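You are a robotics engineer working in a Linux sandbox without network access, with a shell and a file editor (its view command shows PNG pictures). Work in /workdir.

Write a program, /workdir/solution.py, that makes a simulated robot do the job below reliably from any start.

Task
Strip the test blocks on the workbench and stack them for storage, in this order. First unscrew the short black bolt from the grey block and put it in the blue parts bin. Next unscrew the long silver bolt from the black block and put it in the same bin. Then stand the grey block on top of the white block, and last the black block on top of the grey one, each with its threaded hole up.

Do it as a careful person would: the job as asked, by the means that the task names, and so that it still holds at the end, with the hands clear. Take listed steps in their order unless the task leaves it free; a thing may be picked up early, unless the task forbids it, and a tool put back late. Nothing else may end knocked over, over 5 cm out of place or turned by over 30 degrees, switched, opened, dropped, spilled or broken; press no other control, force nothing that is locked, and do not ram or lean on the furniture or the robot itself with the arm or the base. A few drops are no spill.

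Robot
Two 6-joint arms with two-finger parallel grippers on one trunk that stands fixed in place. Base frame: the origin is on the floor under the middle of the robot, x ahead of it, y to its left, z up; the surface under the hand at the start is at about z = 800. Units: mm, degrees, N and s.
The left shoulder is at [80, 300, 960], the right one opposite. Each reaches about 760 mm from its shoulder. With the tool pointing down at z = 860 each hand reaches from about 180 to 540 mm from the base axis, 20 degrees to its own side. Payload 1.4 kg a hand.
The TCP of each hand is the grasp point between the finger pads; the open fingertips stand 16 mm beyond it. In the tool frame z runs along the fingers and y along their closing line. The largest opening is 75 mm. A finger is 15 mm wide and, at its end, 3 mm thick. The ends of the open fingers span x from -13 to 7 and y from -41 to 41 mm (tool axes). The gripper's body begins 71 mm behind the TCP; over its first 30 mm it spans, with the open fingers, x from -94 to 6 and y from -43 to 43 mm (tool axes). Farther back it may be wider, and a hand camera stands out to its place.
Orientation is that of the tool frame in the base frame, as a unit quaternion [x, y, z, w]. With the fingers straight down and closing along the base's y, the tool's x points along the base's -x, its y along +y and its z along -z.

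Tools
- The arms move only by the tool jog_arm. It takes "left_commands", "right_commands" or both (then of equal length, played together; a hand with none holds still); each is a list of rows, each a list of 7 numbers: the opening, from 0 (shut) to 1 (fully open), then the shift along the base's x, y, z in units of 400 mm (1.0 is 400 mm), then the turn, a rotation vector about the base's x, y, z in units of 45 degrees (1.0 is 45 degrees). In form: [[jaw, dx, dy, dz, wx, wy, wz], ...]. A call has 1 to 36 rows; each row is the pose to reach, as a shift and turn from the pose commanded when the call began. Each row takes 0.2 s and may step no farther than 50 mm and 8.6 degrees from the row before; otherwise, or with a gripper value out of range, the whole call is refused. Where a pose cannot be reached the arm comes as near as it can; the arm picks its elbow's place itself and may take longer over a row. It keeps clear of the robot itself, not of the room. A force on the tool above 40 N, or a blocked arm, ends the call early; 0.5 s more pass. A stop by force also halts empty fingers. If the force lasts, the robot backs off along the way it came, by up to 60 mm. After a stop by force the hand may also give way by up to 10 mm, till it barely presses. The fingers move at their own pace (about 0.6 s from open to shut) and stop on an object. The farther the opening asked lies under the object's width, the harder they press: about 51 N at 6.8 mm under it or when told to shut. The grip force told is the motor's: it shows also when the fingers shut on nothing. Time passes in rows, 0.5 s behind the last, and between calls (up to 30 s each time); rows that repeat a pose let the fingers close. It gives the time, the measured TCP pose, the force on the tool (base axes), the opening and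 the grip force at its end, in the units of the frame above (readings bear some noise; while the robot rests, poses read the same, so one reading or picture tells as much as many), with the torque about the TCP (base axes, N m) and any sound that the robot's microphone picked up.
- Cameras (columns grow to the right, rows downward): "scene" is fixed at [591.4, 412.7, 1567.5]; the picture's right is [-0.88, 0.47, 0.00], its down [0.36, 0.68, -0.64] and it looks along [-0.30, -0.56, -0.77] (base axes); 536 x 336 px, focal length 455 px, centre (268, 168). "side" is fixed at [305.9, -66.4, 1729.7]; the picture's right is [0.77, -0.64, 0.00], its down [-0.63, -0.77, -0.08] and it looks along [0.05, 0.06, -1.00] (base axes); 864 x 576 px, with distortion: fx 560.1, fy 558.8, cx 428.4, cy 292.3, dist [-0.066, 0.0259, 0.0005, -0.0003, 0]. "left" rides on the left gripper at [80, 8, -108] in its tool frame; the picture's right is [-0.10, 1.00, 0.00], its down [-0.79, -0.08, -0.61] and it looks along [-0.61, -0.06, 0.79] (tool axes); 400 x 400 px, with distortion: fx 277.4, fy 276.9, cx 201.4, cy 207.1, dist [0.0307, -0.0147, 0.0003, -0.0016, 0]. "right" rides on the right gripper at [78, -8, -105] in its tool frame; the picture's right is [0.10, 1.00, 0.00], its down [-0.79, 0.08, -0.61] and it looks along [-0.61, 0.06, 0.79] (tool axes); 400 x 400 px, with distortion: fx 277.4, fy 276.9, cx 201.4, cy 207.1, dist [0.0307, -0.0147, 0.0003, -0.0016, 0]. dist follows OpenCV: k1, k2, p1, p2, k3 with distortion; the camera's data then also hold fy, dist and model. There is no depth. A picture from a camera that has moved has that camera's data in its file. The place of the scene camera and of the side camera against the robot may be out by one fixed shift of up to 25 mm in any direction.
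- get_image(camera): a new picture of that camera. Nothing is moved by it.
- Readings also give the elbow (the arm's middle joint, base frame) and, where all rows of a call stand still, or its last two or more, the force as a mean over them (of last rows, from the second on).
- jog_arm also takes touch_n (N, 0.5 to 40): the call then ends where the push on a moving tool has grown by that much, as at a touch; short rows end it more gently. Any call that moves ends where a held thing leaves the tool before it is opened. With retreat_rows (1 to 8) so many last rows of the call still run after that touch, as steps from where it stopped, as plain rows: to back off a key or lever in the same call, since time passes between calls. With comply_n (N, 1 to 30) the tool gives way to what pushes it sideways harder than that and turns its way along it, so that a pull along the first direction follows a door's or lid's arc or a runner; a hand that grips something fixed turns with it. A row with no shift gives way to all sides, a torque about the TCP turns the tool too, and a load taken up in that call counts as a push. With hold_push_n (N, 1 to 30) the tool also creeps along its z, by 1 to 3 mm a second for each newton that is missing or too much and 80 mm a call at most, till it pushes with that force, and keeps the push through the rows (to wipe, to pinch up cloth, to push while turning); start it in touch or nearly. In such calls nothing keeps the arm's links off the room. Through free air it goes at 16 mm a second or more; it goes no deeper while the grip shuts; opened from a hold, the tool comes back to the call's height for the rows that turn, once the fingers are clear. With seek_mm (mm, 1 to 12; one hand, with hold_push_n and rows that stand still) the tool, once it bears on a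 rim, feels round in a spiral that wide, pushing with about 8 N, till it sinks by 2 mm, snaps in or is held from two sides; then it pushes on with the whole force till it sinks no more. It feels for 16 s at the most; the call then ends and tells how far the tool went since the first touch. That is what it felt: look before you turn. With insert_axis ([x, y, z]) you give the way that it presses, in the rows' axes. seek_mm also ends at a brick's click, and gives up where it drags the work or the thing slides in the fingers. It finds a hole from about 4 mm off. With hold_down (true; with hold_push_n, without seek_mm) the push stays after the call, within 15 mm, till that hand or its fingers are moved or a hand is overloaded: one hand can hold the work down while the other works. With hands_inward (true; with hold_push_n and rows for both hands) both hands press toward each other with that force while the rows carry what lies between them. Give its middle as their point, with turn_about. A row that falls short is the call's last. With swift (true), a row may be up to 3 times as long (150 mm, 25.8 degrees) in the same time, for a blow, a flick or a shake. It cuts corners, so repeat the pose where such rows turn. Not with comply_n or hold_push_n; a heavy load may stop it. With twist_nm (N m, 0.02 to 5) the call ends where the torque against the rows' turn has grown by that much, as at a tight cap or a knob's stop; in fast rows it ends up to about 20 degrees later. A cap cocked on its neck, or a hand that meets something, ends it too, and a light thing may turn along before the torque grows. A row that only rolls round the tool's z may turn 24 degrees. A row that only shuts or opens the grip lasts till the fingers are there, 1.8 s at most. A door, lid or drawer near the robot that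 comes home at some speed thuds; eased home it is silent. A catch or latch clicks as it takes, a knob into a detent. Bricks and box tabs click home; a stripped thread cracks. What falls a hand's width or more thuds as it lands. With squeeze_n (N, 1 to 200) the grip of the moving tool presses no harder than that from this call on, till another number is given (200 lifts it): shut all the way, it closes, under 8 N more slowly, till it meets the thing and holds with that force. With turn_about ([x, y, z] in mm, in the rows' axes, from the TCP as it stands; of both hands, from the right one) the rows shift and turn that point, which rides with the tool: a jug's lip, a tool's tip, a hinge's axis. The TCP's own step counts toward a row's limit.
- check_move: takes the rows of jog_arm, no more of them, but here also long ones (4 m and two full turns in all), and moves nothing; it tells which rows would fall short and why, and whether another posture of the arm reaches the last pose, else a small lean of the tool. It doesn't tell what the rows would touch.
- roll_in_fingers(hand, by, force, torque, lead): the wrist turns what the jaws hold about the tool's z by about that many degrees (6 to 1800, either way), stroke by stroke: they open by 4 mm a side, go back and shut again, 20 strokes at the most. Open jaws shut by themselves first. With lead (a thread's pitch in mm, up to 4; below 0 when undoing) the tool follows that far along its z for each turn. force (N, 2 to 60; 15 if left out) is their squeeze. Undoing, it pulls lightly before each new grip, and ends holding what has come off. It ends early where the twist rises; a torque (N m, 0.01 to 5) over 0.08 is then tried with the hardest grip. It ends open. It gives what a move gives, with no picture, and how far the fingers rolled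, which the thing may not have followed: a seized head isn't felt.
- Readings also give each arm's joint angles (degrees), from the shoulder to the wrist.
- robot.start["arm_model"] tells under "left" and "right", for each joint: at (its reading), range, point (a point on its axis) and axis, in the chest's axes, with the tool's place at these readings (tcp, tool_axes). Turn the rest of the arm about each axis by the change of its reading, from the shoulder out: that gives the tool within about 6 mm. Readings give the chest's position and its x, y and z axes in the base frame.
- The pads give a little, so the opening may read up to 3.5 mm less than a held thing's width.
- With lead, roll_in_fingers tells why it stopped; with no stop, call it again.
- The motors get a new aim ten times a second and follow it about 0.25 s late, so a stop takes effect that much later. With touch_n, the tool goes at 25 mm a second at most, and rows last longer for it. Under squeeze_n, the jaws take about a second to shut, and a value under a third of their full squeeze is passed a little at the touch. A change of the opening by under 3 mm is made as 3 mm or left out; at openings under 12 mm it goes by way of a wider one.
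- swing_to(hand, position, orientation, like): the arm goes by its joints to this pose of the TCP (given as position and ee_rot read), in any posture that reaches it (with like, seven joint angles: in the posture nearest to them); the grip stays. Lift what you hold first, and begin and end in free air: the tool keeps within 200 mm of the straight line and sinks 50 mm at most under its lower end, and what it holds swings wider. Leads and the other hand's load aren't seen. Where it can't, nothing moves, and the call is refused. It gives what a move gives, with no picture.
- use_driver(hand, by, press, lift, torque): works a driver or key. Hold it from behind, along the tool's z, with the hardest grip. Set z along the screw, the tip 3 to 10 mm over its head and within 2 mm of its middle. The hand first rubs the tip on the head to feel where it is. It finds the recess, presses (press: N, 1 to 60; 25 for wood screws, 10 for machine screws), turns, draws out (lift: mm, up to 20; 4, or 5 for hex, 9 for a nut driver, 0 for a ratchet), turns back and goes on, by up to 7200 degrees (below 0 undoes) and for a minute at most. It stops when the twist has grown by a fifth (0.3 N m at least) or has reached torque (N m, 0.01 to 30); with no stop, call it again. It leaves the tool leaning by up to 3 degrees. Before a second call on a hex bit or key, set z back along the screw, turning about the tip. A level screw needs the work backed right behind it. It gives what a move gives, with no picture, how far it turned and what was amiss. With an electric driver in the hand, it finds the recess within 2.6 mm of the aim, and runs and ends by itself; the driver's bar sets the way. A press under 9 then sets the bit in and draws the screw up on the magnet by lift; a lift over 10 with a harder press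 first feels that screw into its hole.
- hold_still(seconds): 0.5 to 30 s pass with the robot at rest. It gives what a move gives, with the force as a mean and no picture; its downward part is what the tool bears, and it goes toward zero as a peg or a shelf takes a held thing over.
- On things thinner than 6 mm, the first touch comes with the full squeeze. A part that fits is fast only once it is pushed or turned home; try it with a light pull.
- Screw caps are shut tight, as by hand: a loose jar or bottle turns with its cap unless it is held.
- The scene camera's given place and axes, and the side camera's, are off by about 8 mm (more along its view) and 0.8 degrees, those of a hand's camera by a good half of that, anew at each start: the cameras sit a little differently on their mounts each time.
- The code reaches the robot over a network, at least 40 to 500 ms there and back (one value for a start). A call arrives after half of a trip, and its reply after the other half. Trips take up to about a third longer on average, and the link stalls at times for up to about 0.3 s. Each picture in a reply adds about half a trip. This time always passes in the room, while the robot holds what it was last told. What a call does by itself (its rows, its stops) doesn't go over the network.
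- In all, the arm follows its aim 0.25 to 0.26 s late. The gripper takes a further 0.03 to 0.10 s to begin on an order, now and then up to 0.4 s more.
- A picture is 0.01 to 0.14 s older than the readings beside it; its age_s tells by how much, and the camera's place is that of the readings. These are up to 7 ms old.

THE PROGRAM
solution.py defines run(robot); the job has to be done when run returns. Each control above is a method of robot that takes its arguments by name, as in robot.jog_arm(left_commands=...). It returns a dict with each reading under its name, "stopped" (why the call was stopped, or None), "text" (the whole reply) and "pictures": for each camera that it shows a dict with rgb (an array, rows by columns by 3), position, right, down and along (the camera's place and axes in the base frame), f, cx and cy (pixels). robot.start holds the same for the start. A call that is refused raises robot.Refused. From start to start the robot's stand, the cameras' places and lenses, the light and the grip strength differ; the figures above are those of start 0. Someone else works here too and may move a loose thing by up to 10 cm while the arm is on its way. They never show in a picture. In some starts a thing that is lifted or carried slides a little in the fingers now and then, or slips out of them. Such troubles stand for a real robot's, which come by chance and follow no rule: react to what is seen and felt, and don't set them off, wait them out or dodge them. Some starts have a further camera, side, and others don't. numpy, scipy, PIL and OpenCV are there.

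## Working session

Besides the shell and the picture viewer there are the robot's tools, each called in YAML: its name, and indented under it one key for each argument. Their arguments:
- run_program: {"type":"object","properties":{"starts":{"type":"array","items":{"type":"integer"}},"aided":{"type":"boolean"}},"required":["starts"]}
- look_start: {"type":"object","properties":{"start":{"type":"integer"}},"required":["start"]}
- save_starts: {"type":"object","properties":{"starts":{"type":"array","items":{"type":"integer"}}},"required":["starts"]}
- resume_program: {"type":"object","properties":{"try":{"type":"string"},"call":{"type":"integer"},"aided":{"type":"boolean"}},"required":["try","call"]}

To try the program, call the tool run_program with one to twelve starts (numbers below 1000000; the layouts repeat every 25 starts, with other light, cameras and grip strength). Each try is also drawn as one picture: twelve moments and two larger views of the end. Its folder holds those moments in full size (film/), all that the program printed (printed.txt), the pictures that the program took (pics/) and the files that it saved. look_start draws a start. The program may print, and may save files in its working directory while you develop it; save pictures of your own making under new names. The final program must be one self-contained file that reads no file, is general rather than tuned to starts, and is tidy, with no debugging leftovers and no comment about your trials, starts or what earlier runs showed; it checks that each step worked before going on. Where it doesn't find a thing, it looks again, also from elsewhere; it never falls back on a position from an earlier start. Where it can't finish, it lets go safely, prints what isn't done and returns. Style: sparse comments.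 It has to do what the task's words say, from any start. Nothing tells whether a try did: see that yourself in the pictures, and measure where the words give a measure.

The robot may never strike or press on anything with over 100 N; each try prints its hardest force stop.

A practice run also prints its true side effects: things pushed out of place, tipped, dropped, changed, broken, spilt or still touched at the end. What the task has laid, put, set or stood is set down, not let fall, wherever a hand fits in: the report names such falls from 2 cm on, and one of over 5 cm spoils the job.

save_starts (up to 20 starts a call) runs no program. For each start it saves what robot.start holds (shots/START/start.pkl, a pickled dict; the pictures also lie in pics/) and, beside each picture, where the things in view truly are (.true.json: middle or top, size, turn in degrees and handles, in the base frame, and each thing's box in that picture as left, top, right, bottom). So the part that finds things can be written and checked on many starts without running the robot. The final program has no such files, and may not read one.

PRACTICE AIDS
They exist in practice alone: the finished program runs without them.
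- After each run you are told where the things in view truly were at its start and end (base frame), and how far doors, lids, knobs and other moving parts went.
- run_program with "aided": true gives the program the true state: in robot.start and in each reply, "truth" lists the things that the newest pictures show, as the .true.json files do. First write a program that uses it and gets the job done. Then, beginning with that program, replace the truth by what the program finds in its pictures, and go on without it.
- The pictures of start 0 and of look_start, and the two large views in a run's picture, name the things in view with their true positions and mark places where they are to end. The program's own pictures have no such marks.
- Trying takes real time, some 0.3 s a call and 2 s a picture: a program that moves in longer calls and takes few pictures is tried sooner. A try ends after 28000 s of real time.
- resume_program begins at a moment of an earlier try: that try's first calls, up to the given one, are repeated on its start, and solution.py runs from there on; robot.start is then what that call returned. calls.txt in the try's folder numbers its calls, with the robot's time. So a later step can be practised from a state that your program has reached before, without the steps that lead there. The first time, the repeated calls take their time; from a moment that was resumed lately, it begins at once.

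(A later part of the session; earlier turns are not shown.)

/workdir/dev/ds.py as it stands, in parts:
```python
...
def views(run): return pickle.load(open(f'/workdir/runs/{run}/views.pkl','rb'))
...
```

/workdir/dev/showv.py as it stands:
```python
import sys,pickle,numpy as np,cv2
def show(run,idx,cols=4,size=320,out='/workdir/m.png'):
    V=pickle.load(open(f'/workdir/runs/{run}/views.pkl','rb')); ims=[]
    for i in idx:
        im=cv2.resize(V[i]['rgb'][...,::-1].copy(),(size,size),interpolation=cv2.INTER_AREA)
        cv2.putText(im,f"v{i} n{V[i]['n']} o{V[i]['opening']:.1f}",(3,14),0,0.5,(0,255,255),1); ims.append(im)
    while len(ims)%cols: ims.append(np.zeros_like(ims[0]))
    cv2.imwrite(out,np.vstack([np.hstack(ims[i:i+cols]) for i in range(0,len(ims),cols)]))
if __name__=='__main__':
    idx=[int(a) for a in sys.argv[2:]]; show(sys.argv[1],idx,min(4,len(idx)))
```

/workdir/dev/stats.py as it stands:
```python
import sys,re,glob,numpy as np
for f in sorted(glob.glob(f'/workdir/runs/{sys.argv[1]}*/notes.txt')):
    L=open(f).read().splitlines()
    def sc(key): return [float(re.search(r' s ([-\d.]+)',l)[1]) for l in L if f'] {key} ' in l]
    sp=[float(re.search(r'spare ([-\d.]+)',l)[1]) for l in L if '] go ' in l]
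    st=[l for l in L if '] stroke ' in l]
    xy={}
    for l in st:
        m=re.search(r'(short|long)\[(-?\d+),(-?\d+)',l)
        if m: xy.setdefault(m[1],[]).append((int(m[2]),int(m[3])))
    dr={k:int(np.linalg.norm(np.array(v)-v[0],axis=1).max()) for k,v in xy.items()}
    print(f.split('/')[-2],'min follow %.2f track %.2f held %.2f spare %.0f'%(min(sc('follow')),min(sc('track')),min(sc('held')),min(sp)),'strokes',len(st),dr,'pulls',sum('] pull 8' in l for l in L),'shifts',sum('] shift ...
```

run_program:
  starts: [16,19,20,21,22,23,24,25,26,27,28,29]
  aided: true

```text
start 16: the program ran to its end; ended at 1112 s after 552 calls; force stops 0; side effects: none; picture: runs/022_start16/film.png
truly, at the start (base frame, mm): test block middle [430.0, 0.0, 834.0], turned -90.0 degrees; short bolt middle [422.0, -18.0, 870.0], turned -90.0 degrees; parts bin middle [589.0, -100.0, 838.0], turned -90.0 degrees; test block middle [430.0, -200.0, 834.0], turned -90.0 degrees; long bolt middle [422.0, -218.0, 880.0], turned -90.0 degrees; test block middle [550.0, 120.0, 834.0], turned -90.0 degrees
truly, at the end (base frame, mm): test block middle [547.0, 123.0, 900.0], turned 89.0 degrees; short bolt middle [618.0, -98.0, 808.0], turned -177.0 degrees; parts bin middle [607.0, -99.0, 838.0], turned -81.0 degrees; test block middle [544.0, 124.0, 967.0], turned 0.0 degrees; long bolt middle [580.0, -103.0, 807.0], turned 119.0 degrees; test block middle [550.0, 120.0, 834.0], turned -90.0 degrees
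truly, parts that move: vise release button slides from 0 (shut) to 6 (open) mm: -0 at the start, -0 to -0 on the way, -0 at the end; vise handle turns from 0 (shut) to 360 (open) degrees: 0 at the start, 0 to 0 on the way, 0 at the end; vise jaw slides from 0 (shut) to 97 (open) mm: 61.6 at the start, 61.6 to 61.6 on the way, 61.6 at the end
Trouble while stacking the grey block: stopped in row 16 (left hand): the held thing left the tool; the commanded pose is now the measured one
Trouble while stacking the grey block: the grey block is not where it was
Trouble while stacking the grey block: stopped in row 5 (left hand): the held thing left the tool; the commanded pose is now the measured one
Trouble while stacking the black block: the left hand is held up
Done.

start 19: the program ran to its end; ended at 1007 s after 491 calls; force stops 0; side effects: none; picture: runs/022_start19/film.png
truly, at the start (base frame, mm): test block middle [430.0, 50.0, 834.0], turned -90.0 degrees; short bolt middle [422.0, 32.0, 870.0], turned -90.0 degrees; parts bin middle [589.0, -50.0, 838.0], turned -90.0 degrees; test block middle [430.0, -150.0, 834.0], turned -90.0 degrees; long bolt middle [422.0, -168.0, 880.0], turned -90.0 degrees; test block middle [550.0, 170.0, 834.0], turned -90.0 degrees; dowel pin middle [572.0, -629.0, 831.0], turned -90.0 degrees; dowel pin middle [572.0, -657.0, 831.0], turned -90.0 degrees; pin rack middle [572.0, -685.0, 811.0], turned -90.0 degrees
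truly, at the end (base frame, mm): test block middle [554.0, 169.0, 901.0], turned 0.0 degrees; short bolt middle [569.0, -45.0, 808.0], turned -88.0 degrees; parts bin middle [590.0, -50.0, 838.0], turned -90.0 degrees; test block middle [550.0, 166.0, 967.0], turned -90.0 degrees; long bolt middle [577.0, -61.0, 807.0], turned 101.0 degrees; test block middle [550.0, 170.0, 834.0], turned -90.0 degrees; dowel pin middle [572.0, -629.0, 831.0], turned -90.0 degrees; dowel pin middle [572.0, -657.0, 831.0], turned -90.0 degrees
truly, parts that move: vise release button slides from 0 (shut) to 6 (open) mm: -0 at the start, -0 to -0 on the way, -0 at the end; vise jaw slides from 0 (shut) to 97 (open) mm: 61.6 at the start, 61.6 to 61.6 on the way, 61.6 at the end; vise handle turns from 0 (shut) to 360 (open) degrees: 0 at the start, 0 to 0 on the way, 0 at the end
Trouble while stacking the black block: the block has slid in the fingers
Done.

start 20: the program ran to its end; ended at 767 s after 436 calls; force stops 0; side effects: none; picture: runs/022_start20/film.png
truly, at the start (base frame, mm): test block middle [430.0, 50.0, 834.0], turned -90.0 degrees; short bolt middle [422.0, 32.0, 870.0], turned -90.0 degrees; parts bin middle [589.0, -50.0, 838.0], turned -90.0 degrees; test block middle [430.0, -150.0, 834.0], turned -90.0 degrees; long bolt middle [422.0, -168.0, 880.0], turned -90.0 degrees; test block middle [550.0, 170.0, 834.0], turned -90.0 degrees; dowel pin middle [572.0, -629.0, 831.0], turned -90.0 degrees; pin rack middle [572.0, -685.0, 811.0], turned -90.0 degrees
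truly, at the end (base frame, mm): test block middle [551.0, 170.0, 900.0], turned -1.0 degrees; short bolt middle [589.0, -62.0, 808.0], turned 101.0 degrees; parts bin middle [590.0, -50.0, 838.0], turned -90.0 degrees; test block middle [550.0, 169.0, 967.0], turned -92.0 degrees; long bolt middle [597.0, -29.0, 807.0], turned 62.0 degrees; test block middle [550.0, 170.0, 834.0], turned -90.0 degrees; dowel pin middle [572.0, -629.0, 831.0], turned -90.0 degrees; dowel pin middle [572.0, -657.0, 831.0], turned -90.0 degrees
truly, parts that move: vise release button slides from 0 (shut) to 6 (open) mm: -0 at the start, -0 to -0 on the way, -0 at the end; vise handle turns from 0 (shut) to 360 (open) degrees: 0 at the start, 0 to 0 on the way, 0 at the end; vise jaw slides from 0 (shut) to 97 (open) mm: 61.6 at the start, 61.6 to 61.6 on the way, 61.6 at the end
Trouble while putting the bolt of the grey block in the bin: the bin is not where it was
Trouble while unscrewing the bolt of the black block: the black block has been moved
Done.

start 21: the program ran to its end; ended at 893 s after 439 calls; force stops 0; side effects: none; picture: runs/022_start21/film.png
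truly, at the start (base frame, mm): test block middle [430.0, 50.0, 834.0], turned -90.0 degrees; short bolt middle [422.0, 32.0, 870.0], turned -90.0 degrees; parts bin middle [589.0, -50.0, 838.0], turned -90.0 degrees; test block middle [430.0, -150.0, 834.0], turned -90.0 degrees; long bolt middle [422.0, -168.0, 880.0], turned -90.0 degrees; test block middle [550.0, 170.0, 834.0], turned -90.0 degrees; dowel pin middle [572.0, -629.0, 831.0], turned -90.0 degrees; pin rack middle [572.0, -685.0, 811.0], turned -90.0 degrees
truly, at the end (base frame, mm): test block middle [554.0, 170.0, 901.0], turned -1.0 degrees; short bolt middle [576.0, -40.0, 808.0], turned -103.0 degrees; parts bin middle [590.0, -50.0, 838.0], turned -90.0 degrees; test block middle [556.0, 170.0, 968.0], turned 179.0 degrees; long bolt middle [590.0, -76.0, 807.0], turned -68.0 degrees; test block middle [550.0, 170.0, 834.0], turned -90.0 degrees; dowel pin middle [572.0, -629.0, 831.0], turned -90.0 degrees; dowel pin middle [572.0, -657.0, 831.0], turned -90.0 degrees
truly, parts that move: vise release button slides from 0 (shut) to 6 (open) mm: -0 at the start, -0 to -0 on the way, -0 at the end; vise handle turns from 0 (shut) to 360 (open) degrees: 0 at the start, 0 to 0 on the way, 0 at the end; vise jaw slides from 0 (shut) to 97 (open) mm: 61.6 at the start, 61.6 to 61.6 on the way, 61.6 at the end
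Trouble while unscrewing the bolt of the black block: the black block has been moved
Done.

start 22: the program ran to its end; ended at 773 s after 403 calls; force stops 0; side effects: none; picture: runs/022_start22/film.png
truly, at the start (base frame, mm): test block middle [430.0, 50.0, 834.0], turned -90.0 degrees; short bolt middle [422.0, 32.0, 870.0], turned -90.0 degrees; parts bin middle [589.0, -50.0, 838.0], turned -90.0 degrees; test block middle [430.0, -150.0, 834.0], turned -90.0 degrees; long bolt middle [422.0, -168.0, 880.0], turned -90.0 degrees; test block middle [550.0, 170.0, 834.0], turned -90.0 degrees; dowel pin middle [572.0, -629.0, 831.0], turned -90.0 degrees; dowel pin middle [572.0, -657.0, 831.0], turned -90.0 degrees; pin rack middle [572.0, -685.0, 811.0], turned -90.0 degrees
truly, at the end (base frame, mm): test block middle [553.0, 168.0, 901.0], turned 0.0 degrees; short bolt middle [577.0, -46.0, 808.0], turned 109.0 degrees; parts bin middle [590.0, -50.0, 838.0], turned -90.0 degrees; test block middle [551.0, 167.0, 967.0], turned 0.0 degrees; long bolt middle [564.0, -64.0, 807.0], turned -4.0 degrees; test block middle [550.0, 170.0, 834.0], turned -90.0 degrees; dowel pin middle [572.0, -629.0, 831.0], turned -90.0 degrees; dowel pin middle [572.0, -657.0, 831.0], turned -90.0 degrees
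truly, parts that move: vise release button slides from 0 (shut) to 6 (open) mm: -0 at the start, -0 to -0 on the way, -0 at the end; vise handle turns from 0 (shut) to 360 (open) degrees: 0 at the start, 0 to 0 on the way, 0 at the end; vise jaw slides from 0 (shut) to 97 (open) mm: 61.6 at the start, 61.6 to 61.6 on the way, 61.6 at the end
Done.

start 23: the program ran to its end; ended at 815 s after 442 calls; force stops 0; side effects: none; picture: runs/022_start23/film.png
truly, at the start (base frame, mm): test block middle [430.0, 50.0, 834.0], turned -90.0 degrees; short bolt middle [422.0, 32.0, 870.0], turned -90.0 degrees; parts bin middle [589.0, -50.0, 838.0], turned -90.0 degrees; test block middle [430.0, -150.0, 834.0], turned -90.0 degrees; long bolt middle [422.0, -168.0, 880.0], turned -90.0 degrees; test block middle [550.0, 170.0, 834.0], turned -90.0 degrees; dowel pin middle [572.0, -629.0, 831.0], turned -90.0 degrees; dowel pin middle [572.0, -657.0, 831.0], turned -90.0 degrees; dowel pin middle [572.0, -685.0, 831.0], turned -90.0 degrees; pin rack middle [572.0, -685.0, 811.0], turned -90.0 degrees
truly, at the end (base frame, mm): test block middle [553.0, 170.0, 901.0], turned 0.0 degrees; short bolt middle [591.0, -52.0, 808.0], turned -169.0 degrees; parts bin middle [592.0, -49.0, 838.0], turned -90.0 degrees; test block middle [550.0, 168.0, 967.0], turned -89.0 degrees; long bolt middle [607.0, -41.0, 807.0], turned 162.0 degrees; test block middle [550.0, 170.0, 834.0], turned -90.0 degrees; dowel pin middle [572.0, -629.0, 831.0], turned -90.0 degrees; dowel pin middle [572.0, -657.0, 831.0], turned -90.0 degrees
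truly, parts that move: vise release button slides from 0 (shut) to 6 (open) mm: -0 at the start, -0 to -0 on the way, -0 at the end; vise handle turns from 0 (shut) to 360 (open) degrees: 0 at the start, 0 to 0 on the way, 0 at the end; vise jaw slides from 0 (shut) to 97 (open) mm: 61.6 at the start, 61.6 to 61.6 on the way, 61.6 at the end
Trouble while unscrewing the bolt of the black block: the black block has been moved
Done.

start 24: the program ran to its end; ended at 823 s after 442 calls; force stops 0; side effects: none; picture: runs/022_start24/film.png
truly, at the start (base frame, mm): test block middle [430.0, 50.0, 834.0], turned -90.0 degrees; short bolt middle [422.0, 32.0, 870.0], turned -90.0 degrees; parts bin middle [589.0, -50.0, 838.0], turned -90.0 degrees; test block middle [430.0, -150.0, 834.0], turned -90.0 degrees; long bolt middle [422.0, -168.0, 880.0], turned -90.0 degrees; test block middle [550.0, 170.0, 834.0], turned -90.0 degrees; dowel pin middle [572.0, -629.0, 831.0], turned -90.0 degrees; dowel pin middle [572.0, -657.0, 831.0], turned -90.0 degrees; dowel pin middle [572.0, -685.0, 831.0], turned -90.0 degrees; pin rack middle [572.0, -685.0, 811.0], turned -90.0 degrees
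truly, at the end (base frame, mm): test block middle [550.0, 169.0, 900.0], turned 0.0 degrees; short bolt middle [580.0, -63.0, 808.0], turned -168.0 degrees; parts bin middle [593.0, -49.0, 838.0], turned -90.0 degrees; test block middle [545.0, 164.0, 967.0], turned -88.0 degrees; long bolt middle [577.0, -47.0, 807.0], turned 176.0 degrees; test block middle [550.0, 170.0, 834.0], turned -90.0 degrees; dowel pin middle [572.0, -629.0, 831.0], turned -90.0 degrees; dowel pin middle [572.0, -657.0, 831.0], turned -90.0 degrees
truly, parts that move: vise release button slides from 0 (shut) to 6 (open) mm: -0 at the start, -0 to -0 on the way, -0 at the end; vise handle turns from 0 (shut) to 360 (open) degrees: 0 at the start, 0 to 0 on the way, 0 at the end; vise jaw slides from 0 (shut) to 97 (open) mm: 61.6 at the start, 61.6 to 61.6 on the way, 61.6 at the end
Done.

start 25: the program ran to its end; ended at 725 s after 368 calls; force stops 0; side effects: none; picture: runs/022_start25/film.png
truly, at the start (base frame, mm): test block middle [380.0, 0.0, 834.0], turned -90.0 degrees; short bolt middle [372.0, -18.0, 870.0], turned -90.0 degrees; parts bin middle [539.0, -100.0, 838.0], turned -90.0 degrees; test block middle [380.0, -200.0, 834.0], turned -90.0 degrees; long bolt middle [372.0, -218.0, 880.0], turned -90.0 degrees; test block middle [500.0, 120.0, 834.0], turned -90.0 degrees
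truly, at the end (base frame, mm): test block middle [503.0, 121.0, 901.0], turned 0.0 degrees; short bolt middle [551.0, -104.0, 808.0], turned 100.0 degrees; parts bin middle [541.0, -99.0, 838.0], turned -90.0 degrees; test block middle [504.0, 118.0, 967.0], turned -91.0 degrees; long bolt middle [557.0, -65.0, 807.0], turned 168.0 degrees; test block middle [500.0, 120.0, 834.0], turned -90.0 degrees; dowel pin middle [522.0, -679.0, 831.0], turned -90.0 degrees; dowel pin middle [522.0, -707.0, 831.0], turned -90.0 degrees
truly, parts that move: vise release button slides from 0 (shut) to 6 (open) mm: -0 at the start, -0 to -0 on the way, -0 at the end; vise handle turns from 0 (shut) to 360 (open) degrees: 0 at the start, 0 to 0 on the way, 0 at the end; vise jaw slides from 0 (shut) to 97 (open) mm: 61.6 at the start, 61.6 to 61.6 on the way, 61.6 at the end
Done.

start 26: the program ran to its end; ended at 882 s after 433 calls; force stops 0; side effects: none; picture: runs/022_start26/film.png
truly, at the start (base frame, mm): test block middle [430.0, 0.0, 834.0], turned -90.0 degrees; short bolt middle [422.0, -18.0, 870.0], turned -90.0 degrees; parts bin middle [589.0, -100.0, 838.0], turned -90.0 degrees; test block middle [430.0, -200.0, 834.0], turned -90.0 degrees; long bolt middle [422.0, -218.0, 880.0], turned -90.0 degrees; test block middle [550.0, 120.0, 834.0], turned -90.0 degrees; dowel pin middle [572.0, -679.0, 831.0], turned -90.0 degrees; dowel pin middle [572.0, -707.0, 831.0], turned -90.0 degrees
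truly, at the end (base frame, mm): test block middle [545.0, 122.0, 900.0], turned 0.0 degrees; short bolt middle [579.0, -112.0, 808.0], turned 111.0 degrees; parts bin middle [589.0, -100.0, 838.0], turned -90.0 degrees; test block middle [546.0, 119.0, 967.0], turned -93.0 degrees; long bolt middle [569.0, -106.0, 808.0], turned -87.0 degrees; test block middle [550.0, 120.0, 834.0], turned -90.0 degrees; dowel pin middle [572.0, -679.0, 831.0], turned -90.0 degrees
truly, parts that move: bench scale tare button slides from 0 (shut) to 2 (open) mm: -0 at the start, -0 to -0 on the way, -0 at the end; vise release button slides from 0 (shut) to 6 (open) mm: -0 at the start, -0 to -0 on the way, -0 at the end; vise handle turns from 0 (shut) to 360 (open) degrees: 0 at the start, 0 to 0 on the way, 0 at the end; vise jaw slides from 0 (shut) to 97 (open) mm: 61.6 at the start, 61.6 to 61.6 on the way, 61.6 at the end
Done.

start 27: the program ran to its end; ended at 750 s after 407 calls; force stops 0; side effects: none; picture: runs/022_start27/film.png
truly, at the start (base frame, mm): test block middle [430.0, 50.0, 834.0], turned -90.0 degrees; short bolt middle [422.0, 32.0, 870.0], turned -90.0 degrees; parts bin middle [589.0, -50.0, 838.0], turned -90.0 degrees; test block middle [430.0, -150.0, 834.0], turned -90.0 degrees; long bolt middle [422.0, -168.0, 880.0], turned -90.0 degrees; test block middle [550.0, 170.0, 834.0], turned -90.0 degrees; dowel pin middle [572.0, -629.0, 831.0], turned -90.0 degrees; dowel pin middle [572.0, -657.0, 831.0], turned -90.0 degrees; pin rack middle [572.0, -685.0, 811.0], turned -90.0 degrees
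truly, at the end (base frame, mm): test block middle [554.0, 170.0, 901.0], turned 0.0 degrees; short bolt middle [574.0, -37.0, 808.0], turned -110.0 degrees; parts bin middle [591.0, -49.0, 838.0], turned -90.0 degrees; test block middle [551.0, 168.0, 967.0], turned -90.0 degrees; long bolt middle [587.0, -85.0, 807.0], turned 6.0 degrees; test block middle [550.0, 170.0, 834.0], turned -90.0 degrees; dowel pin middle [572.0, -629.0, 831.0], turned -90.0 degrees; dowel pin middle [572.0, -657.0, 831.0], turned -90.0 degrees
truly, parts that move: vise release button slides from 0 (shut) to 6 (open) mm: -0 at the start, -0 to -0 on the way, -0 at the end; vise jaw slides from 0 (shut) to 97 (open) mm: 61.6 at the start, 61.6 to 61.6 on the way, 61.6 at the end; vise handle turns from 0 (shut) to 360 (open) degrees: 0 at the start, 0 to 0 on the way, 0 at the end
Done.

start 28: the program ran to its end; ended at 842 s after 455 calls; force stops 0; side effects: none; picture: runs/022_start28/film.png
truly, at the start (base frame, mm): test block middle [380.0, 0.0, 834.0], turned -90.0 degrees; short bolt middle [372.0, -18.0, 870.0], turned -90.0 degrees; parts bin middle [539.0, -100.0, 838.0], turned -90.0 degrees; test block middle [380.0, -200.0, 834.0], turned -90.0 degrees; long bolt middle [372.0, -218.0, 880.0], turned -90.0 degrees; test block middle [500.0, 120.0, 834.0], turned -90.0 degrees; dowel pin middle [522.0, -679.0, 831.0], turned -90.0 degrees; dowel pin middle [522.0, -707.0, 831.0], turned -90.0 degrees
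truly, at the end (base frame, mm): test block middle [502.0, 119.0, 901.0], turned 0.0 degrees; short bolt middle [555.0, -103.0, 808.0], turned -100.0 degrees; parts bin middle [541.0, -100.0, 838.0], turned -90.0 degrees; test block middle [502.0, 126.0, 968.0], turned -88.0 degrees; long bolt middle [546.0, -82.0, 807.0], turned -18.0 degrees; test block middle [500.0, 120.0, 834.0], turned -90.0 degrees; dowel pin middle [522.0, -679.0, 831.0], turned -90.0 degrees; dowel pin middle [522.0, -707.0, 831.0], turned -90.0 degrees
truly, parts that move: vise release button slides from 0 (shut) to 6 (open) mm: -0 at the start, -0 to -0 on the way, -0 at the end; vise handle turns from 0 (shut) to 360 (open) degrees: 0 at the start, 0 to 0 on the way, 0 at the end; vise jaw slides from 0 (shut) to 97 (open) mm: 61.6 at the start, 61.6 to 61.6 on the way, 61.6 at the end
Trouble while unscrewing the bolt of the grey block: the grey block has crept out of reach
Done.

start 29: the program ran to its end; ended at 770 s after 404 calls; force stops 0; side effects: none; picture: runs/022_start29/film.png
truly, at the start (base frame, mm): test block middle [430.0, 0.0, 834.0], turned -90.0 degrees; short bolt middle [422.0, -18.0, 870.0], turned -90.0 degrees; parts bin middle [589.0, -100.0, 838.0], turned -90.0 degrees; test block middle [430.0, -200.0, 834.0], turned -90.0 degrees; long bolt middle [422.0, -218.0, 880.0], turned -90.0 degrees; test block middle [550.0, 120.0, 834.0], turned -90.0 degrees; dowel pin middle [572.0, -679.0, 831.0], turned -90.0 degrees
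truly, at the end (base frame, mm): test block middle [557.0, 119.0, 901.0], turned 1.0 degrees; short bolt middle [604.0, -105.0, 808.0], turned 81.0 degrees; parts bin middle [591.0, -99.0, 838.0], turned -90.0 degrees; test block middle [553.0, 116.0, 967.0], turned -86.0 degrees; long bolt middle [567.0, -88.0, 807.0], turned -112.0 degrees; test block middle [550.0, 120.0, 834.0], turned -90.0 degrees; dowel pin middle [572.0, -679.0, 831.0], turned -90.0 degrees
truly, parts that move: vise release button slides from 0 (shut) to 6 (open) mm: -0 at the start, -0 to -0 on the way, -0 at the end; vise handle turns from 0 (shut) to 360 (open) degrees: 0 at the start, 0 to 0 on the way, 0 at the end; vise jaw slides from 0 (shut) to 97 (open) mm: 61.6 at the start, 61.6 to 61.6 on the way, 61.6 at the end
Done.
```

```bash
cd /workdir; python dev/stats.py 022; awk '/stack plan/{f=1} f' runs/022_start16/notes.txt | grep -v "CHECK\|] go\|elect\|] spot" | cut -c1-175
```

```text
022_start16 min follow 0.65 track 0.15 held 0.69 spare 0 strokes 31 {'short': 6, 'long': 6} pulls 3 shifts 2 rel ['T', 'T'] areas [['172', '0'], ['221', '188']]
022_start19 min follow 0.57 track 0.63 held 0.77 spare 2 strokes 32 {'short': 8, 'long': 5} pulls 4 shifts 1 rel ['T', 'T'] areas [['199', '0'], ['231', '171']]
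022_start20 min follow 0.72 track 0.37 held 0.71 spare 2 strokes 32 {'short': 4, 'long': 5} pulls 4 shifts 1 rel ['T', 'T'] areas [['0', '0'], ['213', '0'], ['238', '189']]
022_start21 min follow 0.51 track 0.66 held 0.75 spare 2 strokes 32 {'short': 6, 'long': 6} pulls 4 shifts 1 rel ['T', 'T'] areas [['260', '0'], ['263', '148']]
022_start22 min follow 0.73 track 0.72 held 0.71 spare 0 strokes 32 {'short': 7, 'long': 7} pulls 4 shifts 1 rel ['T', 'T'] areas [['175', '0'], ['161', '217']]
022_start23 min follow 0.65 track 0.40 held 0.71 spare 3 strokes 32 {'short': 6, 'long': 5} pulls 4 shifts 1 rel ['T', 'T'] areas [['215', '1'], ['281', '159']]
022_start24 min follow 0.67 track 0.55 held 0.64 spare 3 strokes 33 {'short': 15, 'long': 9} pulls 5 shifts 1 rel ['T', 'T'] areas [['195', '0'], ['209', '177']]
022_start25 min follow 0.63 track 0.68 held 0.72 spare 1 strokes 32 {'short': 5, 'long': 3} pulls 4 shifts 0 rel ['T', 'T'] areas [['177', '0'], ['182', '130']]
022_start26 min follow 0.43 track 0.55 held 0.76 spare 2 strokes 33 {'short': 8, 'long': 5} pulls 5 shifts 1 rel ['T', 'T'] areas [['155', '0'], ['204', '202']]
022_start27 min follow 0.69 track 0.70 held 0.78 spare 3 strokes 32 {'short': 7, 'long': 6} pulls 4 shifts 1 rel ['T', 'T'] areas [['191', '0'], ['182', '124']]
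022_start28 min follow 0.62 track 0.57 held 0.65 spare 2 strokes 33 {'short': 41, 'long': 6} pulls 5 shifts 1 rel ['T', 'T'] areas [['170', '0'], ['190', '185']]
022_start29 min follow 0.55 track 0.59 held 0.67 spare 1 strokes 32 {'short': 9, 'long': 7} pulls 4 shifts 1 rel ['T', 'F'] areas [['182', '0'], ['138', '181']]
[302 694s v63] stack plan 49.40 left 25.00 55.70 88.62
[304 698s v64] track grey [-2.7 -5.8  0.9] -0.08 [ 2.4 -1.3] s 0.88 1.00
[309 703s v65] track grey [ 1.5 -2.3  0.8] -0.21 [ 2.1 -0.5] s 0.90 1.00
[317 712s v66] track grey [ 2.  -1.3  0.6] 0.12 [ 2.  -1.3] s 0.91 1.00
[322 718s v66] pick grey 55.70 55.60 test[380,-50,834]y-100t0
[325 721s v66] TRUTH test[380,-51,863]y-101t0
[326 721s v67] held [ 0.3  0.2 -0.3] [ 1.  -0.1  1. ] s 0.83 0.65 test[380,-51,863]y-101t0
[327 726s v67] STOP stopped in row 16 (left hand): the held thing left the tool; the commanded pose is now the measured one
[327 726s v67] TRUTH test[456,11,834]y-24t0
[327 726s v67] TROUBLE stopped in row 16 (left hand): the held thing left the tool; the commanded pose is now the measured one test[456,11,834]y-24t0
[342 762s v71] stack plan 49.40 left 25.00 55.70 88.76
[344 765s v72] track grey [ 2.7 -2.2 -2.1] -0.19 [ 1.9 -1.3] s 0.87 1.00
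[345 767s v72] TRUTH test[419,41,834]y-24t0
[346 768s v72] TRUTH test[382,71,834]y-24t0
[349 770s v73] track grey [1.  0.4 6.7] 1.64 [ 2.  -1.3] s 0.15 1.00
[349 770s v73] TROUBLE the grey block is not where it was test[382,71,834]y-24t0
[364 808s v77] stack plan 49.73 left 25.00 61.70 178.53
[366 812s v78] track grey [-3.3 -6.5  4.4] 0.65 [ 2.7 -1.3] s 0.91 1.00
[369 815s v79] track grey [ 2.4 -1.4 -0.1] -0.30 [ 2.3 -1.5] s 0.89 1.00
[372 818s v80] track grey [ 2.1 -1.1  0. ] -0.17 [ 2.7 -1.1] s 0.83 0.90
[377 825s v80] pick grey 61.70 61.70 test[382,72,834]y-25t0
[379 827s v80] TRUTH test[382,71,864]y-25t0
[380 827s v81] held [ 1.9 -0.5 -0.9] [ 0.4 -0.   0.7] s 0.77 0.62 test[382,72,864]y-25t0
[381 833s v81] TRUTH test[445,61,858]y89t2
[382 835s v81] TRUTH test[452,67,927]y91t1
[383 837s v81] STOP stopped in row 5 (left hand): the held thing left the tool; the commanded pose is now the measured one
[383 837s v81] TRUTH test[300,6,828]y172t90
[383 837s v81] TROUBLE stopped in row 5 (left hand): the held thing left the tool; the commanded pose is now the measured one test[550,120,834]y-90t0
[396 881s v84] shift grey left 36.47 [350.  -0. 800.] -158.92 42.70 61.70
[398 886s v85] track grey [ -2.5 -11.    2.2] 40.44 [ 8.9 56.6] s 0.95 1.00
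[403 891s v86] track grey [ 1.8 -1.3 -0.4] -3.87 [ 9.  56.6] s 0.85 1.00
[408 896s v87] track grey [1.9 0.7 0.1] -4.33 [ 9.1 56.6] s 0.79 0.90
[410 900s v87] pick grey 61.70 61.70 test[299,6,828]y172t90
[412 902s v87] TRUTH test[299,7,856]y173t89
[413 902s v88] held [ 1.2 -0.5 -1.5] [-0.2  0.5  0.2] s 0.71 0.65 test[299,7,856]y173t89
[414 908s v88] TRUTH test[343,-16,863]y110t7
[415 908s v89] held [-0.2 -0.3  1.2] [1.5 0.1 0.4] s 0.72 0.65 test[343,-15,861]y110t7
[417 911s v89] TRUTH test[344,-6,838]y111t2
[428 932s v91] stack plan 50.40 left 25.00 61.70 178.78
[430 937s v92] track grey [5.3 4.  1.3] -0.27 [ 1.4 -2.3] s 0.95 1.00
[435 942s v93] track grey [ 1.2 -1.6  0.5] 0.32 [ 1.4 -2.2] s 0.95 1.00
[443 950s v94] track grey [ 0.5 -1.7  0. ] 0.02 [ 1.3 -2.3] s 0.93 0.97
[446 955s v94] pick grey 61.70 61.70 test[345,-5,834]y109t0
[448 957s v94] TRUTH test[344,-6,864]y109t1
[449 957s v95] held [-0.4 -1.  -0.6] [-0.1  0.9 -0.1] s 0.85 0.66 test[344,-6,864]y109t1
[450 960s v95] TRUTH test[448,68,862]y90t2
[451 962s v95] TRUTH test[454,69,930]y90t0
[452 964s v95] TRUTH test[530,117,957]y90t2
[453 964s v96] held [ 2.  -1.  -5.3] [-0.5 -2.6 -0. ] s 0.69 0.66 test[530,117,957]y90t2 test[550,120,834]y-90t0
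[453 964s v96] track white [1.3 1.6 2.4] 0.17 [ 2.5 -1.5] s 0.68 0.49
[454 966s v96] TRUTH test[550,122,908]y90t3
[456 967s v97] held [-1.6  1.   4.9] [-0.2  2.7  0.1] s 0.74 0.66 test[553,122,906]y90t3 test[550,120,834]y-90t0
[456 967s v97] track white [ 2.1 -1.8  3.1] -0.49 [ 2.8 -1.2] s 0.76 0.54
[467 983s v98] stacked test[547,123,900]y89t4
[471 988s v100] stack plan 44.20 left 35.00 55.70 88.14
[473 991s v101] track black [2.  0.5 1.4] 0.18 [ 2.8 -2.4] s 0.96 1.00
[478 996s v102] track black [1.6 0.2 0.7] 0.26 [ 3.  -2.5] s 0.94 1.00
[485 1003s v103] track black [ 1.6 -0.9  2.2] 0.41 [ 2.6 -2.4] s 0.88 1.00
[489 1008s v103] pick black 55.70 55.60 test[482,-137,834]y-21t1
[493 1013s v103] TROUBLE the left hand is held up test[483,-138,850]y-21t2
[512 1057s v107] stack plan 44.20 left 35.00 55.70 88.17
[514 1059s v108] track black [2.  0.6 0.9] 0.45 [ 2.4 -2.6] s 0.94 1.00
[518 1063s v109] track black [2.  0.6 1.5] 0.17 [ 2.9 -2.4] s 0.94 1.00
[524 1070s v110] track black [ 1.5 -1.7  2. ] 0.24 [ 2.6 -2.2] s 0.85 1.00
[529 1076s v110] pick black 55.70 55.60 test[482,-133,834]y-21t0
[531 1078s v110] TRUTH test[480,-131,863]y-21t2
[533 1079s v111] held [-0.9  1.8 -0.9] [ 1.1 -0.1  0.2] s 0.76 0.55 test[480,-132,847]y-21t3
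[534 1085s v111] TRUTH test[440,70,846]y-1t1
[535 1087s v111] TRUTH test[451,66,984]y0t2
[537 1090s v111] TRUTH test[510,119,1012]y0t3
[538 1090s v112] held [ 3.3 -0.1  5.2] [-0.6  2.1  0.3] s 0.72 0.60 test[547,123,900]y89t4 test[510,119,1012]y0t3 test[550,120,834]y-90t0
[538 1090s v112] track grey [4.6 4.9 3.6] -0.22 [-1.9 -1.6] s 0.78 0.54
[539 1092s v112] TRUTH test[538,122,983]y-1t6
[541 1093s v113] held [-0.5 -0.1  0.3] [0.3 0.1 0.2] s 0.73 0.60 test[547,123,900]y89t4 test[541,124,979]y-1t6 test[550,120,834]y-90t0
[541 1093s v113] track grey [ 1.7 -1.1  1. ] 0.25 [-1.9 -1.5] s 0.74 0.44
[551 1108s v114] stacked 
[552 1112s v114] real time 760.54
```

```bash
cd /workdir && grep "TRUTH" runs/022_start16/notes.txt | grep "parts\|test\[4[5-9].,-1\|test\[4..,-[12]" | cut -c1-200; sed -n '/\[30[0-2] /p' runs/022_start16/notes.txt | cut -c1-160; python - <<'EOF'
import pickle
V=pickle.load(open('/workdir/runs/022_start16/views.pkl','rb')); last=None
for i,v in enumerate(V):
    b=[(t['centre'],t['yaw']) for t in v['truth'] if t['name'].startswith('parts')]
    if b and (last is None or abs(b[0][0][0]-last[0][0])>1.5): print(i,v['n'],b); last=b[0]
EOF
for s in 19 20 21 23 28; do echo "== $s"; grep -B5 -A1 TROUBLE runs/022_start$s/notes.txt | grep -v "CHECKPOINT\|] go" | cut -c1-190; done
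```

```text
[1 2s v-1] TRUTH test[430,0,834]y-90t0 short[422,-18,870]y-90t0 parts[589,-100,838]y-90t0 test[430,-200,834]y-90t0 long[422,-218,880]y-90t0 test[550,120,834]y-90t0
[280 660s v58] TRUTH test[482,-138,834]y-21t0 long[542,-107,961]y-32t25
[531 1078s v110] TRUTH test[480,-131,863]y-21t2
[300 691s v62] spot white 35 [545.1 125.  790.1] -1.35 [ 2.  -1.5] s 0.79 1.00 1.19 0.22
[300 691s v62] go left [350.5 -27.2 990.4] spare 70.94 0 8
[302 694s v63] spot grey 35 [378.7 -37.7 795.3] -11.79 [ 1.8 -2.6] s 0.75 1.00 0.68 0.18
[302 694s v63] stack plan 49.40 left 25.00 55.70 88.62
[302 694s v63] go left [394.6   8.4 946.6] spare 30.04 0 8
0 4 [([589.0, -100.0, 838.0], -90.0)]
59 281 [([607.0, -99.0, 838.0], -81.0)]
== 19
[397 842s v81] TRUTH test[463,122,836]y-98t4
[398 844s v81] TRUTH test[449,147,939]y-98t3
[400 847s v81] TRUTH test[527,175,981]y-97t5
[401 847s v82] held [22.2  0.6 44.8] [-0.9  1.4  1.1] s 0.90 0.80 test[554,168,901]y0t4 test[527,175,981]y-97t5 test[550,170,834]y-90t0
[401 847s v82] TROUBLE the block has slid in the fingers test[554,168,901]y0t4 test[527,175,981]y-97t5 test[550,170,834]y-90t0
[403 851s v82] TRUTH test[460,140,988]y-98t4
== 20
[171 332s v34] TRUTH short[533,-56,939]y152t34
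[172 332s v35] bin [583.  -62.9 794.7] -4.93 [ 2.7 -1. ] 0.88 0.94
[173 334s v35] TRUTH short[555,-53,878]y146t32
[174 334s v36] bin [586.  -63.4 798.3] -8.85 [ 0.4 -0.4] 0.40 0.87
[174 334s v36] TROUBLE the bin is not where it was short[555,-53,878]y146t32 parts[589,-50,838]y-90t0
[175 335s v36] TRUTH short[557,-52,906]y146t32
--
[197 359s v41] spot white 140 [438.   72.6 795.9] -22.50 [0.7 0.6] s 0.55 0.80 1.06 0.01
[197 359s v41] spot white 140 [639.4 161.2 799.3] 43.80 [ 1.2 -1.1] s 0.54 0.30 1.11 0.00
[199 364s v42] track black [  0.  -10.7   4.3] -1.01 [3.5 5. ] s 0.37 1.00
[199 364s v42] spot black 140 [ 424.3 -158.9  796.8] -5.85 [3.6 0.6] s 0.79 1.00 0.16 0.61
[199 364s v42] TROUBLE the black block has been moved test[430,-150,834]y-90t0 long[422,-168,880]y-90t0
== 21
[272 638s v58] follow black [ 0.5 -4.3 -0. ] 4.58 [5.1 0.6] s 0.89 0.96
[274 643s v58] stroke 14 [-2.7  0.4  0.4] [1.1 3.3 0. ] 10.30 45.98 -12.10 test[432,-154,834]y-99t0 long[421,-170,889]y-102t0
[280 652s v60] pull 8 [0.7 0.8 7.7] -14.98 0.53 [7.8 3.3] 10.30 [0.6, -0.6, -3.6] test[436,-171,842]y172t3 long[423,-162,898]y82t3
[284 661s v61] follow black [ 1.2 -7.2 13.6] 0.86 [5.1 2.3] s 0.51 0.96
[284 661s v61] spot black 140 [ 426.3 -179.8  799.5] -101.50 [5.3 0.7] s 0.84 0.89 0.14 0.60
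[284 661s v61] TROUBLE the black block has been moved test[435,-172,834]y172t0 long[419,-162,890]y65t0
== 23
[191 373s v39] spot black 35 [ 446.4 -148.3  809.4] 3.22 [-0.4 -2.2] s 0.66 0.90 0.17 0.78
[191 373s v39] spot white 35 [563.1 173.7 804. ] 0.53 [-1.3  0.6] s 0.75 1.00 1.13 0.25
[193 378s v40] track black [  6.7  -6.8 -11.5] -2.54 [-0.2  1. ] s 0.40 1.00
[193 378s v40] spot black 140 [ 423.8 -156.2  797.3] 1.14 [2.7 1.7] s 0.82 1.00 0.15 0.58
[193 378s v40] TROUBLE the black block has been moved test[430,-150,834]y-90t0 long[422,-168,880]y-90t0
== 28
[122 280s v25] follow grey [ 4.4 -2.6  0. ] -2.02 [0.2 0.2] s 0.65 0.93
[124 284s v25] stroke 15 [ 3.5 -0.3 -1.4] [-3.2  1.5  0. ] 10.30 27.52 14.12 test[413,-15,834]y-71t0 short[411,-34,880]y100t0
[130 293s v27] pull 8 [-1.1  2.8  8.2] 0.18 0.77 [0.4 2. ] 10.30 [0.7, -0.5, -2.6] test[414,-12,841]y-73t2 short[412,-29,888]y-78t2
[134 301s v28] follow grey [ 2.1  0.4 -0. ] 0.18 [0.4 0.5] s 0.69 0.96
[136 303s v29] follow grey [-1.6  1.   0.5] -0.13 [0.2 0.3] s 0.62 0.90
[138 305s v29] TROUBLE the grey block has crept out of reach test[415,-14,834]y-70t0 short[414,-33,880]y-78t0
```

View /workdir/runs/022_start16/film.png

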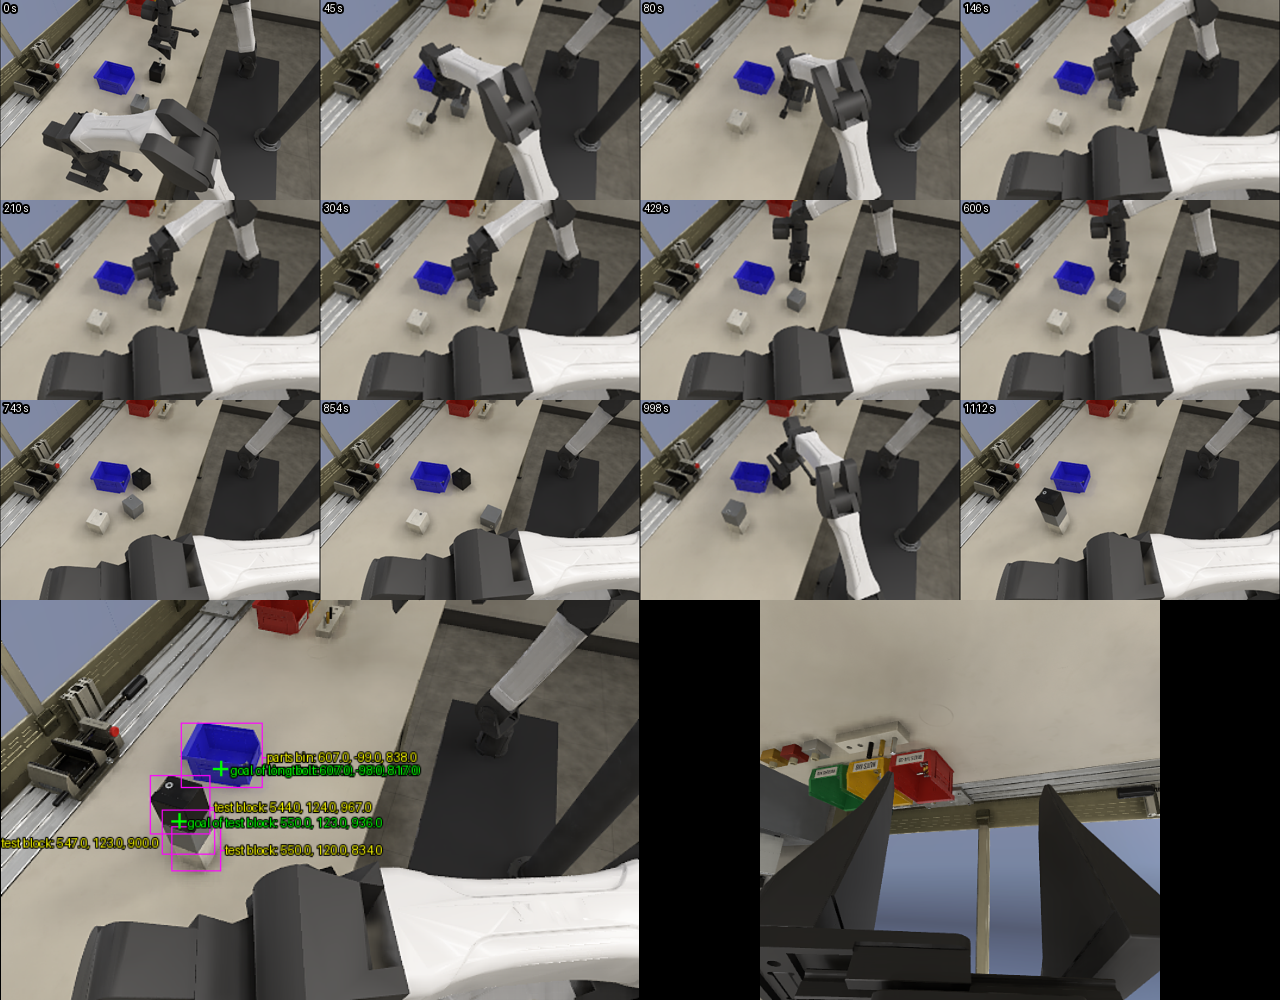

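```bash
cd /workdir && awk '{n=substr($1,2)+0; if(n>=262&&n<=283)print}' runs/022_start16/notes.txt | cut -c1-200; grep -h "] pull" runs/02[12]*/notes.txt | cut -d']' -f2- | awk '{print}' | sed -E 's/ +/ /g' | cut -c1-150 | grep "pull 8" | awk 'NR%3==0' | head -30; python dev/showv.py 022_start16 55 56 57 58
```

```text
[263 622s v54] follow black [-0.2  1.5  0. ] -1.22 [3.6 0.2] s 0.84 0.96
[265 627s v54] stroke 13 [-0.2  0.2 -0.7] [2.6 2.4 0. ] 10.30 45.34 -7.84 test[429,-201,834]y-97t0 long[419,-218,888]y69t0
[268 638s v55] follow black [-1.3 -2.6  0.6] 0.27 [4.3 0.1] s 0.90 0.96
[270 642s v55] stroke 14 [-2.  -1.4 -0.1] [2.5 2.4 0. ] 10.10 45.97 -7.57 test[428,-203,834]y-97t0 long[419,-220,889]y-111t0
[276 652s v57] pull 8 [1.3 2.2 7.8] 15.89 0.41 [ 9.4 -2.5] 10.10 [2.4, 1.3, -2.3] test[438,-214,841]y-153t2 long[421,-215,898]y72t2
[277 654s v57] TRUTH long[420,-216,909]y72t3
[278 654s v58] pull 20 [ 0.6  0.3 18.9] 14.69 0.40 [5.4 3.8] 10.10 [-6.3, -2.3, -5.8] test[436,-215,852]y-154t3 long[420,-216,909]y72t3
[279 656s v58] CHECKPOINT
[279 656s v58] drop [-36.8   0.   53. ] 20.00 0
[279 656s v58] go right [ 522.6 -106.4  961. ] spare 3.00 0 12
[280 660s v58] TRUTH test[482,-138,834]y-21t0 long[542,-107,961]y-32t25
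[281 660s v59] bin [ 586.5 -107.9  788.9] 9.69 [2.6 1.2] 0.76 0.98
[282 663s v59] TRUTH long[538,-111,875]y-23t19
 pull 8 [1.3 0.7 8.3] 0.06 0.84 [ 3.6 -2.4] 10.40 [-2.4, -1.5, -4.8] test[433,-203,842]y-112t2 long[421,-217,898]y71t1
 pull 8 [-3.1 3.8 8.4] 7.77 0.66 [0.8 3.8] 9.90 [0.5, 0.6, -1.8] test[385,-35,834]y-97t0 short[375,-47,888]y-87t2
 pull 8 [-0.7 3.9 7.8] 7.34 0.80 [2.1 3.3] 10.30 [-2.2, -1.1, -1.1] test[428,-202,834]y-109t0 long[415,-210,897]y-50t0
 pull 8 [-2.2 1.9 6.6] 0.56 0.74 [1. 1.1] 10.30 [0.3, 1.1, -3.5] test[429,-152,839]y-110t1 long[417,-166,895]y81t1
 pull 8 [-0.8 0.9 9.5] 0.25 0.74 [-1.5 -0.3] 10.30 [6.1, 5.7, -3.5] test[379,-44,841]y-79t2 short[375,-61,888]y-83t2
 pull 8 [-1.8 1.7 8. ] 6.76 0.85 [-2.2 -0.6] 10.30 [2.3, 1.0, -1.0] test[434,-202,834]y-110t0 long[419,-213,897]y-105t1
 pull 8 [-0.6 2.6 7.2] 0.37 0.80 [ 0.6 -0.1] 10.20 [1.3, 0.7, -4.6] test[430,-149,841]y-104t1 long[420,-164,897]y81t1
 pull 8 [-0.6 -0.5 8.5] 8.86 0.73 [-0.5 -5.2] 10.00 [0.3, -1.7, -3.3] test[392,-70,834]y26t0 short[406,-74,893]y96t5
 pull 8 [-1.7 -0.5 7.8] 8.01 0.79 [-1.7 -3.6] 10.50 [-0.6, -0.3, -4.0] test[434,-205,834]y-89t0 long[426,-220,901]y75t1
 pull 8 [-1.6 2.9 6.9] -0.17 0.82 [2.5 3.7] 10.20 [2.0, 1.5, -4.7] test[427,-154,839]y-100t4 long[418,-166,896]y80t4
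 pull 8 [0.6 1.3 9.6] 9.11 0.62 [0.8 4.9] 10.40 [-2.6, -3.0, -1.8] test[376,-7,834]y-93t0 short[370,-23,890]y-81t1
 pull 8 [-0.8 1.3 8.2] 0.24 0.75 [4.1 2.2] 10.30 [1.0, 0.3, -4.2] test[379,-51,841]y-97t2 short[370,-67,888]y96t2
 pull 8 [-1.5 1.6 7.1] 0.13 0.79 [-1.1 -0.8] 10.40 [5.0, 5.1, -2.8] test[364,-26,840]y-91t1 short[357,-43,886]y102t1
 pull 8 [-0.4 1.6 9. ] 8.41 0.82 [-1.8 -0.4] 10.40 [7.3, 3.5, 0.8] test[438,-153,834]y-112t0 long[424,-163,898]y-98t1
 pull 8 [0.7 2.4 8.2] 0.17 0.80 [6. 1.2] 10.40 [-3.1, -3.3, -4.0] test[435,-152,842]y-112t2 long[424,-165,898]y86t2
 pull 8 [ 0.3 0.8 12.5] 12.76 0.68 [3.6 0.4] 10.30 [-1.5, -1.9, -1.4] test[365,-24,834]y-99t0 short[356,-38,894]y-77t2
 pull 8 [-2.4 -0.6 7.4] 0.25 0.74 [ 0.1 -2.3] 10.30 [-0.3, -0.1, -6.1] test[350,-20,840]y-94t1 short[342,-37,887]y106t1
 pull 8 [-0.6 0.2 9.5] 9.46 0.86 [-1.8 -2.7] 10.30 [-4.3, -2.1, -3.8] test[434,-154,834]y-98t0 long[424,-171,900]y-97t0
 pull 8 [-0. 2.1 5.7] 0.58 0.82 [2.9 2.3] 10.40 [-4.8, -1.8, -5.4] test[429,-153,838]y-113t1 long[417,-166,894]y79t1
 pull 8 [-6. 0.6 3.6] -0.73 0.73 [-2.4 0.7] 10.30 [2.7, 3.1, -2.7] test[375,-21,836]y-112t1 short[362,-35,883]y-137t1
 pull 8 [-0.9 3.8 9.1] 8.34 0.81 [-1.4 1.8] 10.60 [6.3, 2.9, 1.0] test[436,-152,834]y-107t0 long[423,-162,899]y-97t0
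 pull 8 [0.2 2.4 7.4] 0.55 0.83 [3.4 3.2] 10.50 [2.1, 0.3, -4.9] test[380,-202,840]y-107t3 long[369,-214,897]y76t3
 pull 8 [1. 3.9 9.3] 8.89 0.62 [ 0.9 -1.6] 10.50 [2.1, 1.4, 0.5] test[385,-42,834]y-92t0 short[378,-54,889]y-83t1
 pull 8 [1.2 0.1 9.2] 9.33 0.74 [0.7 0.1] 10.30 [-0.6, 0.1, -1.6] test[433,-204,834]y-104t0 long[422,-212,901]y73t2
 pull 8 [-1.2 1.7 7.1] 0.05 0.75 [ 0.3 -1.8] 10.40 [2.4, 1.1, -3.4] test[433,-154,839]y-112t2 long[421,-167,896]y81t2
 pull 8 [-1.1 2.8 8.2] 0.18 0.77 [0.4 2. ] 10.30 [0.7, -0.5, -2.6] test[414,-12,841]y-73t2 short[412,-29,888]y-78t2
 pull 8 [ 0.2 3. 10.2] 9.28 0.81 [0.7 0.5] 10.60 [3.4, 2.1, 0.5] test[387,-204,834]y-111t0 long[374,-212,900]y-99t0
 pull 8 [1.1 3. 9.1] 0.03 0.75 [5.6 2.1] 10.40 [4.2, 1.4, -4.2] test[431,-202,842]y-110t2 long[420,-215,899]y73t2
```

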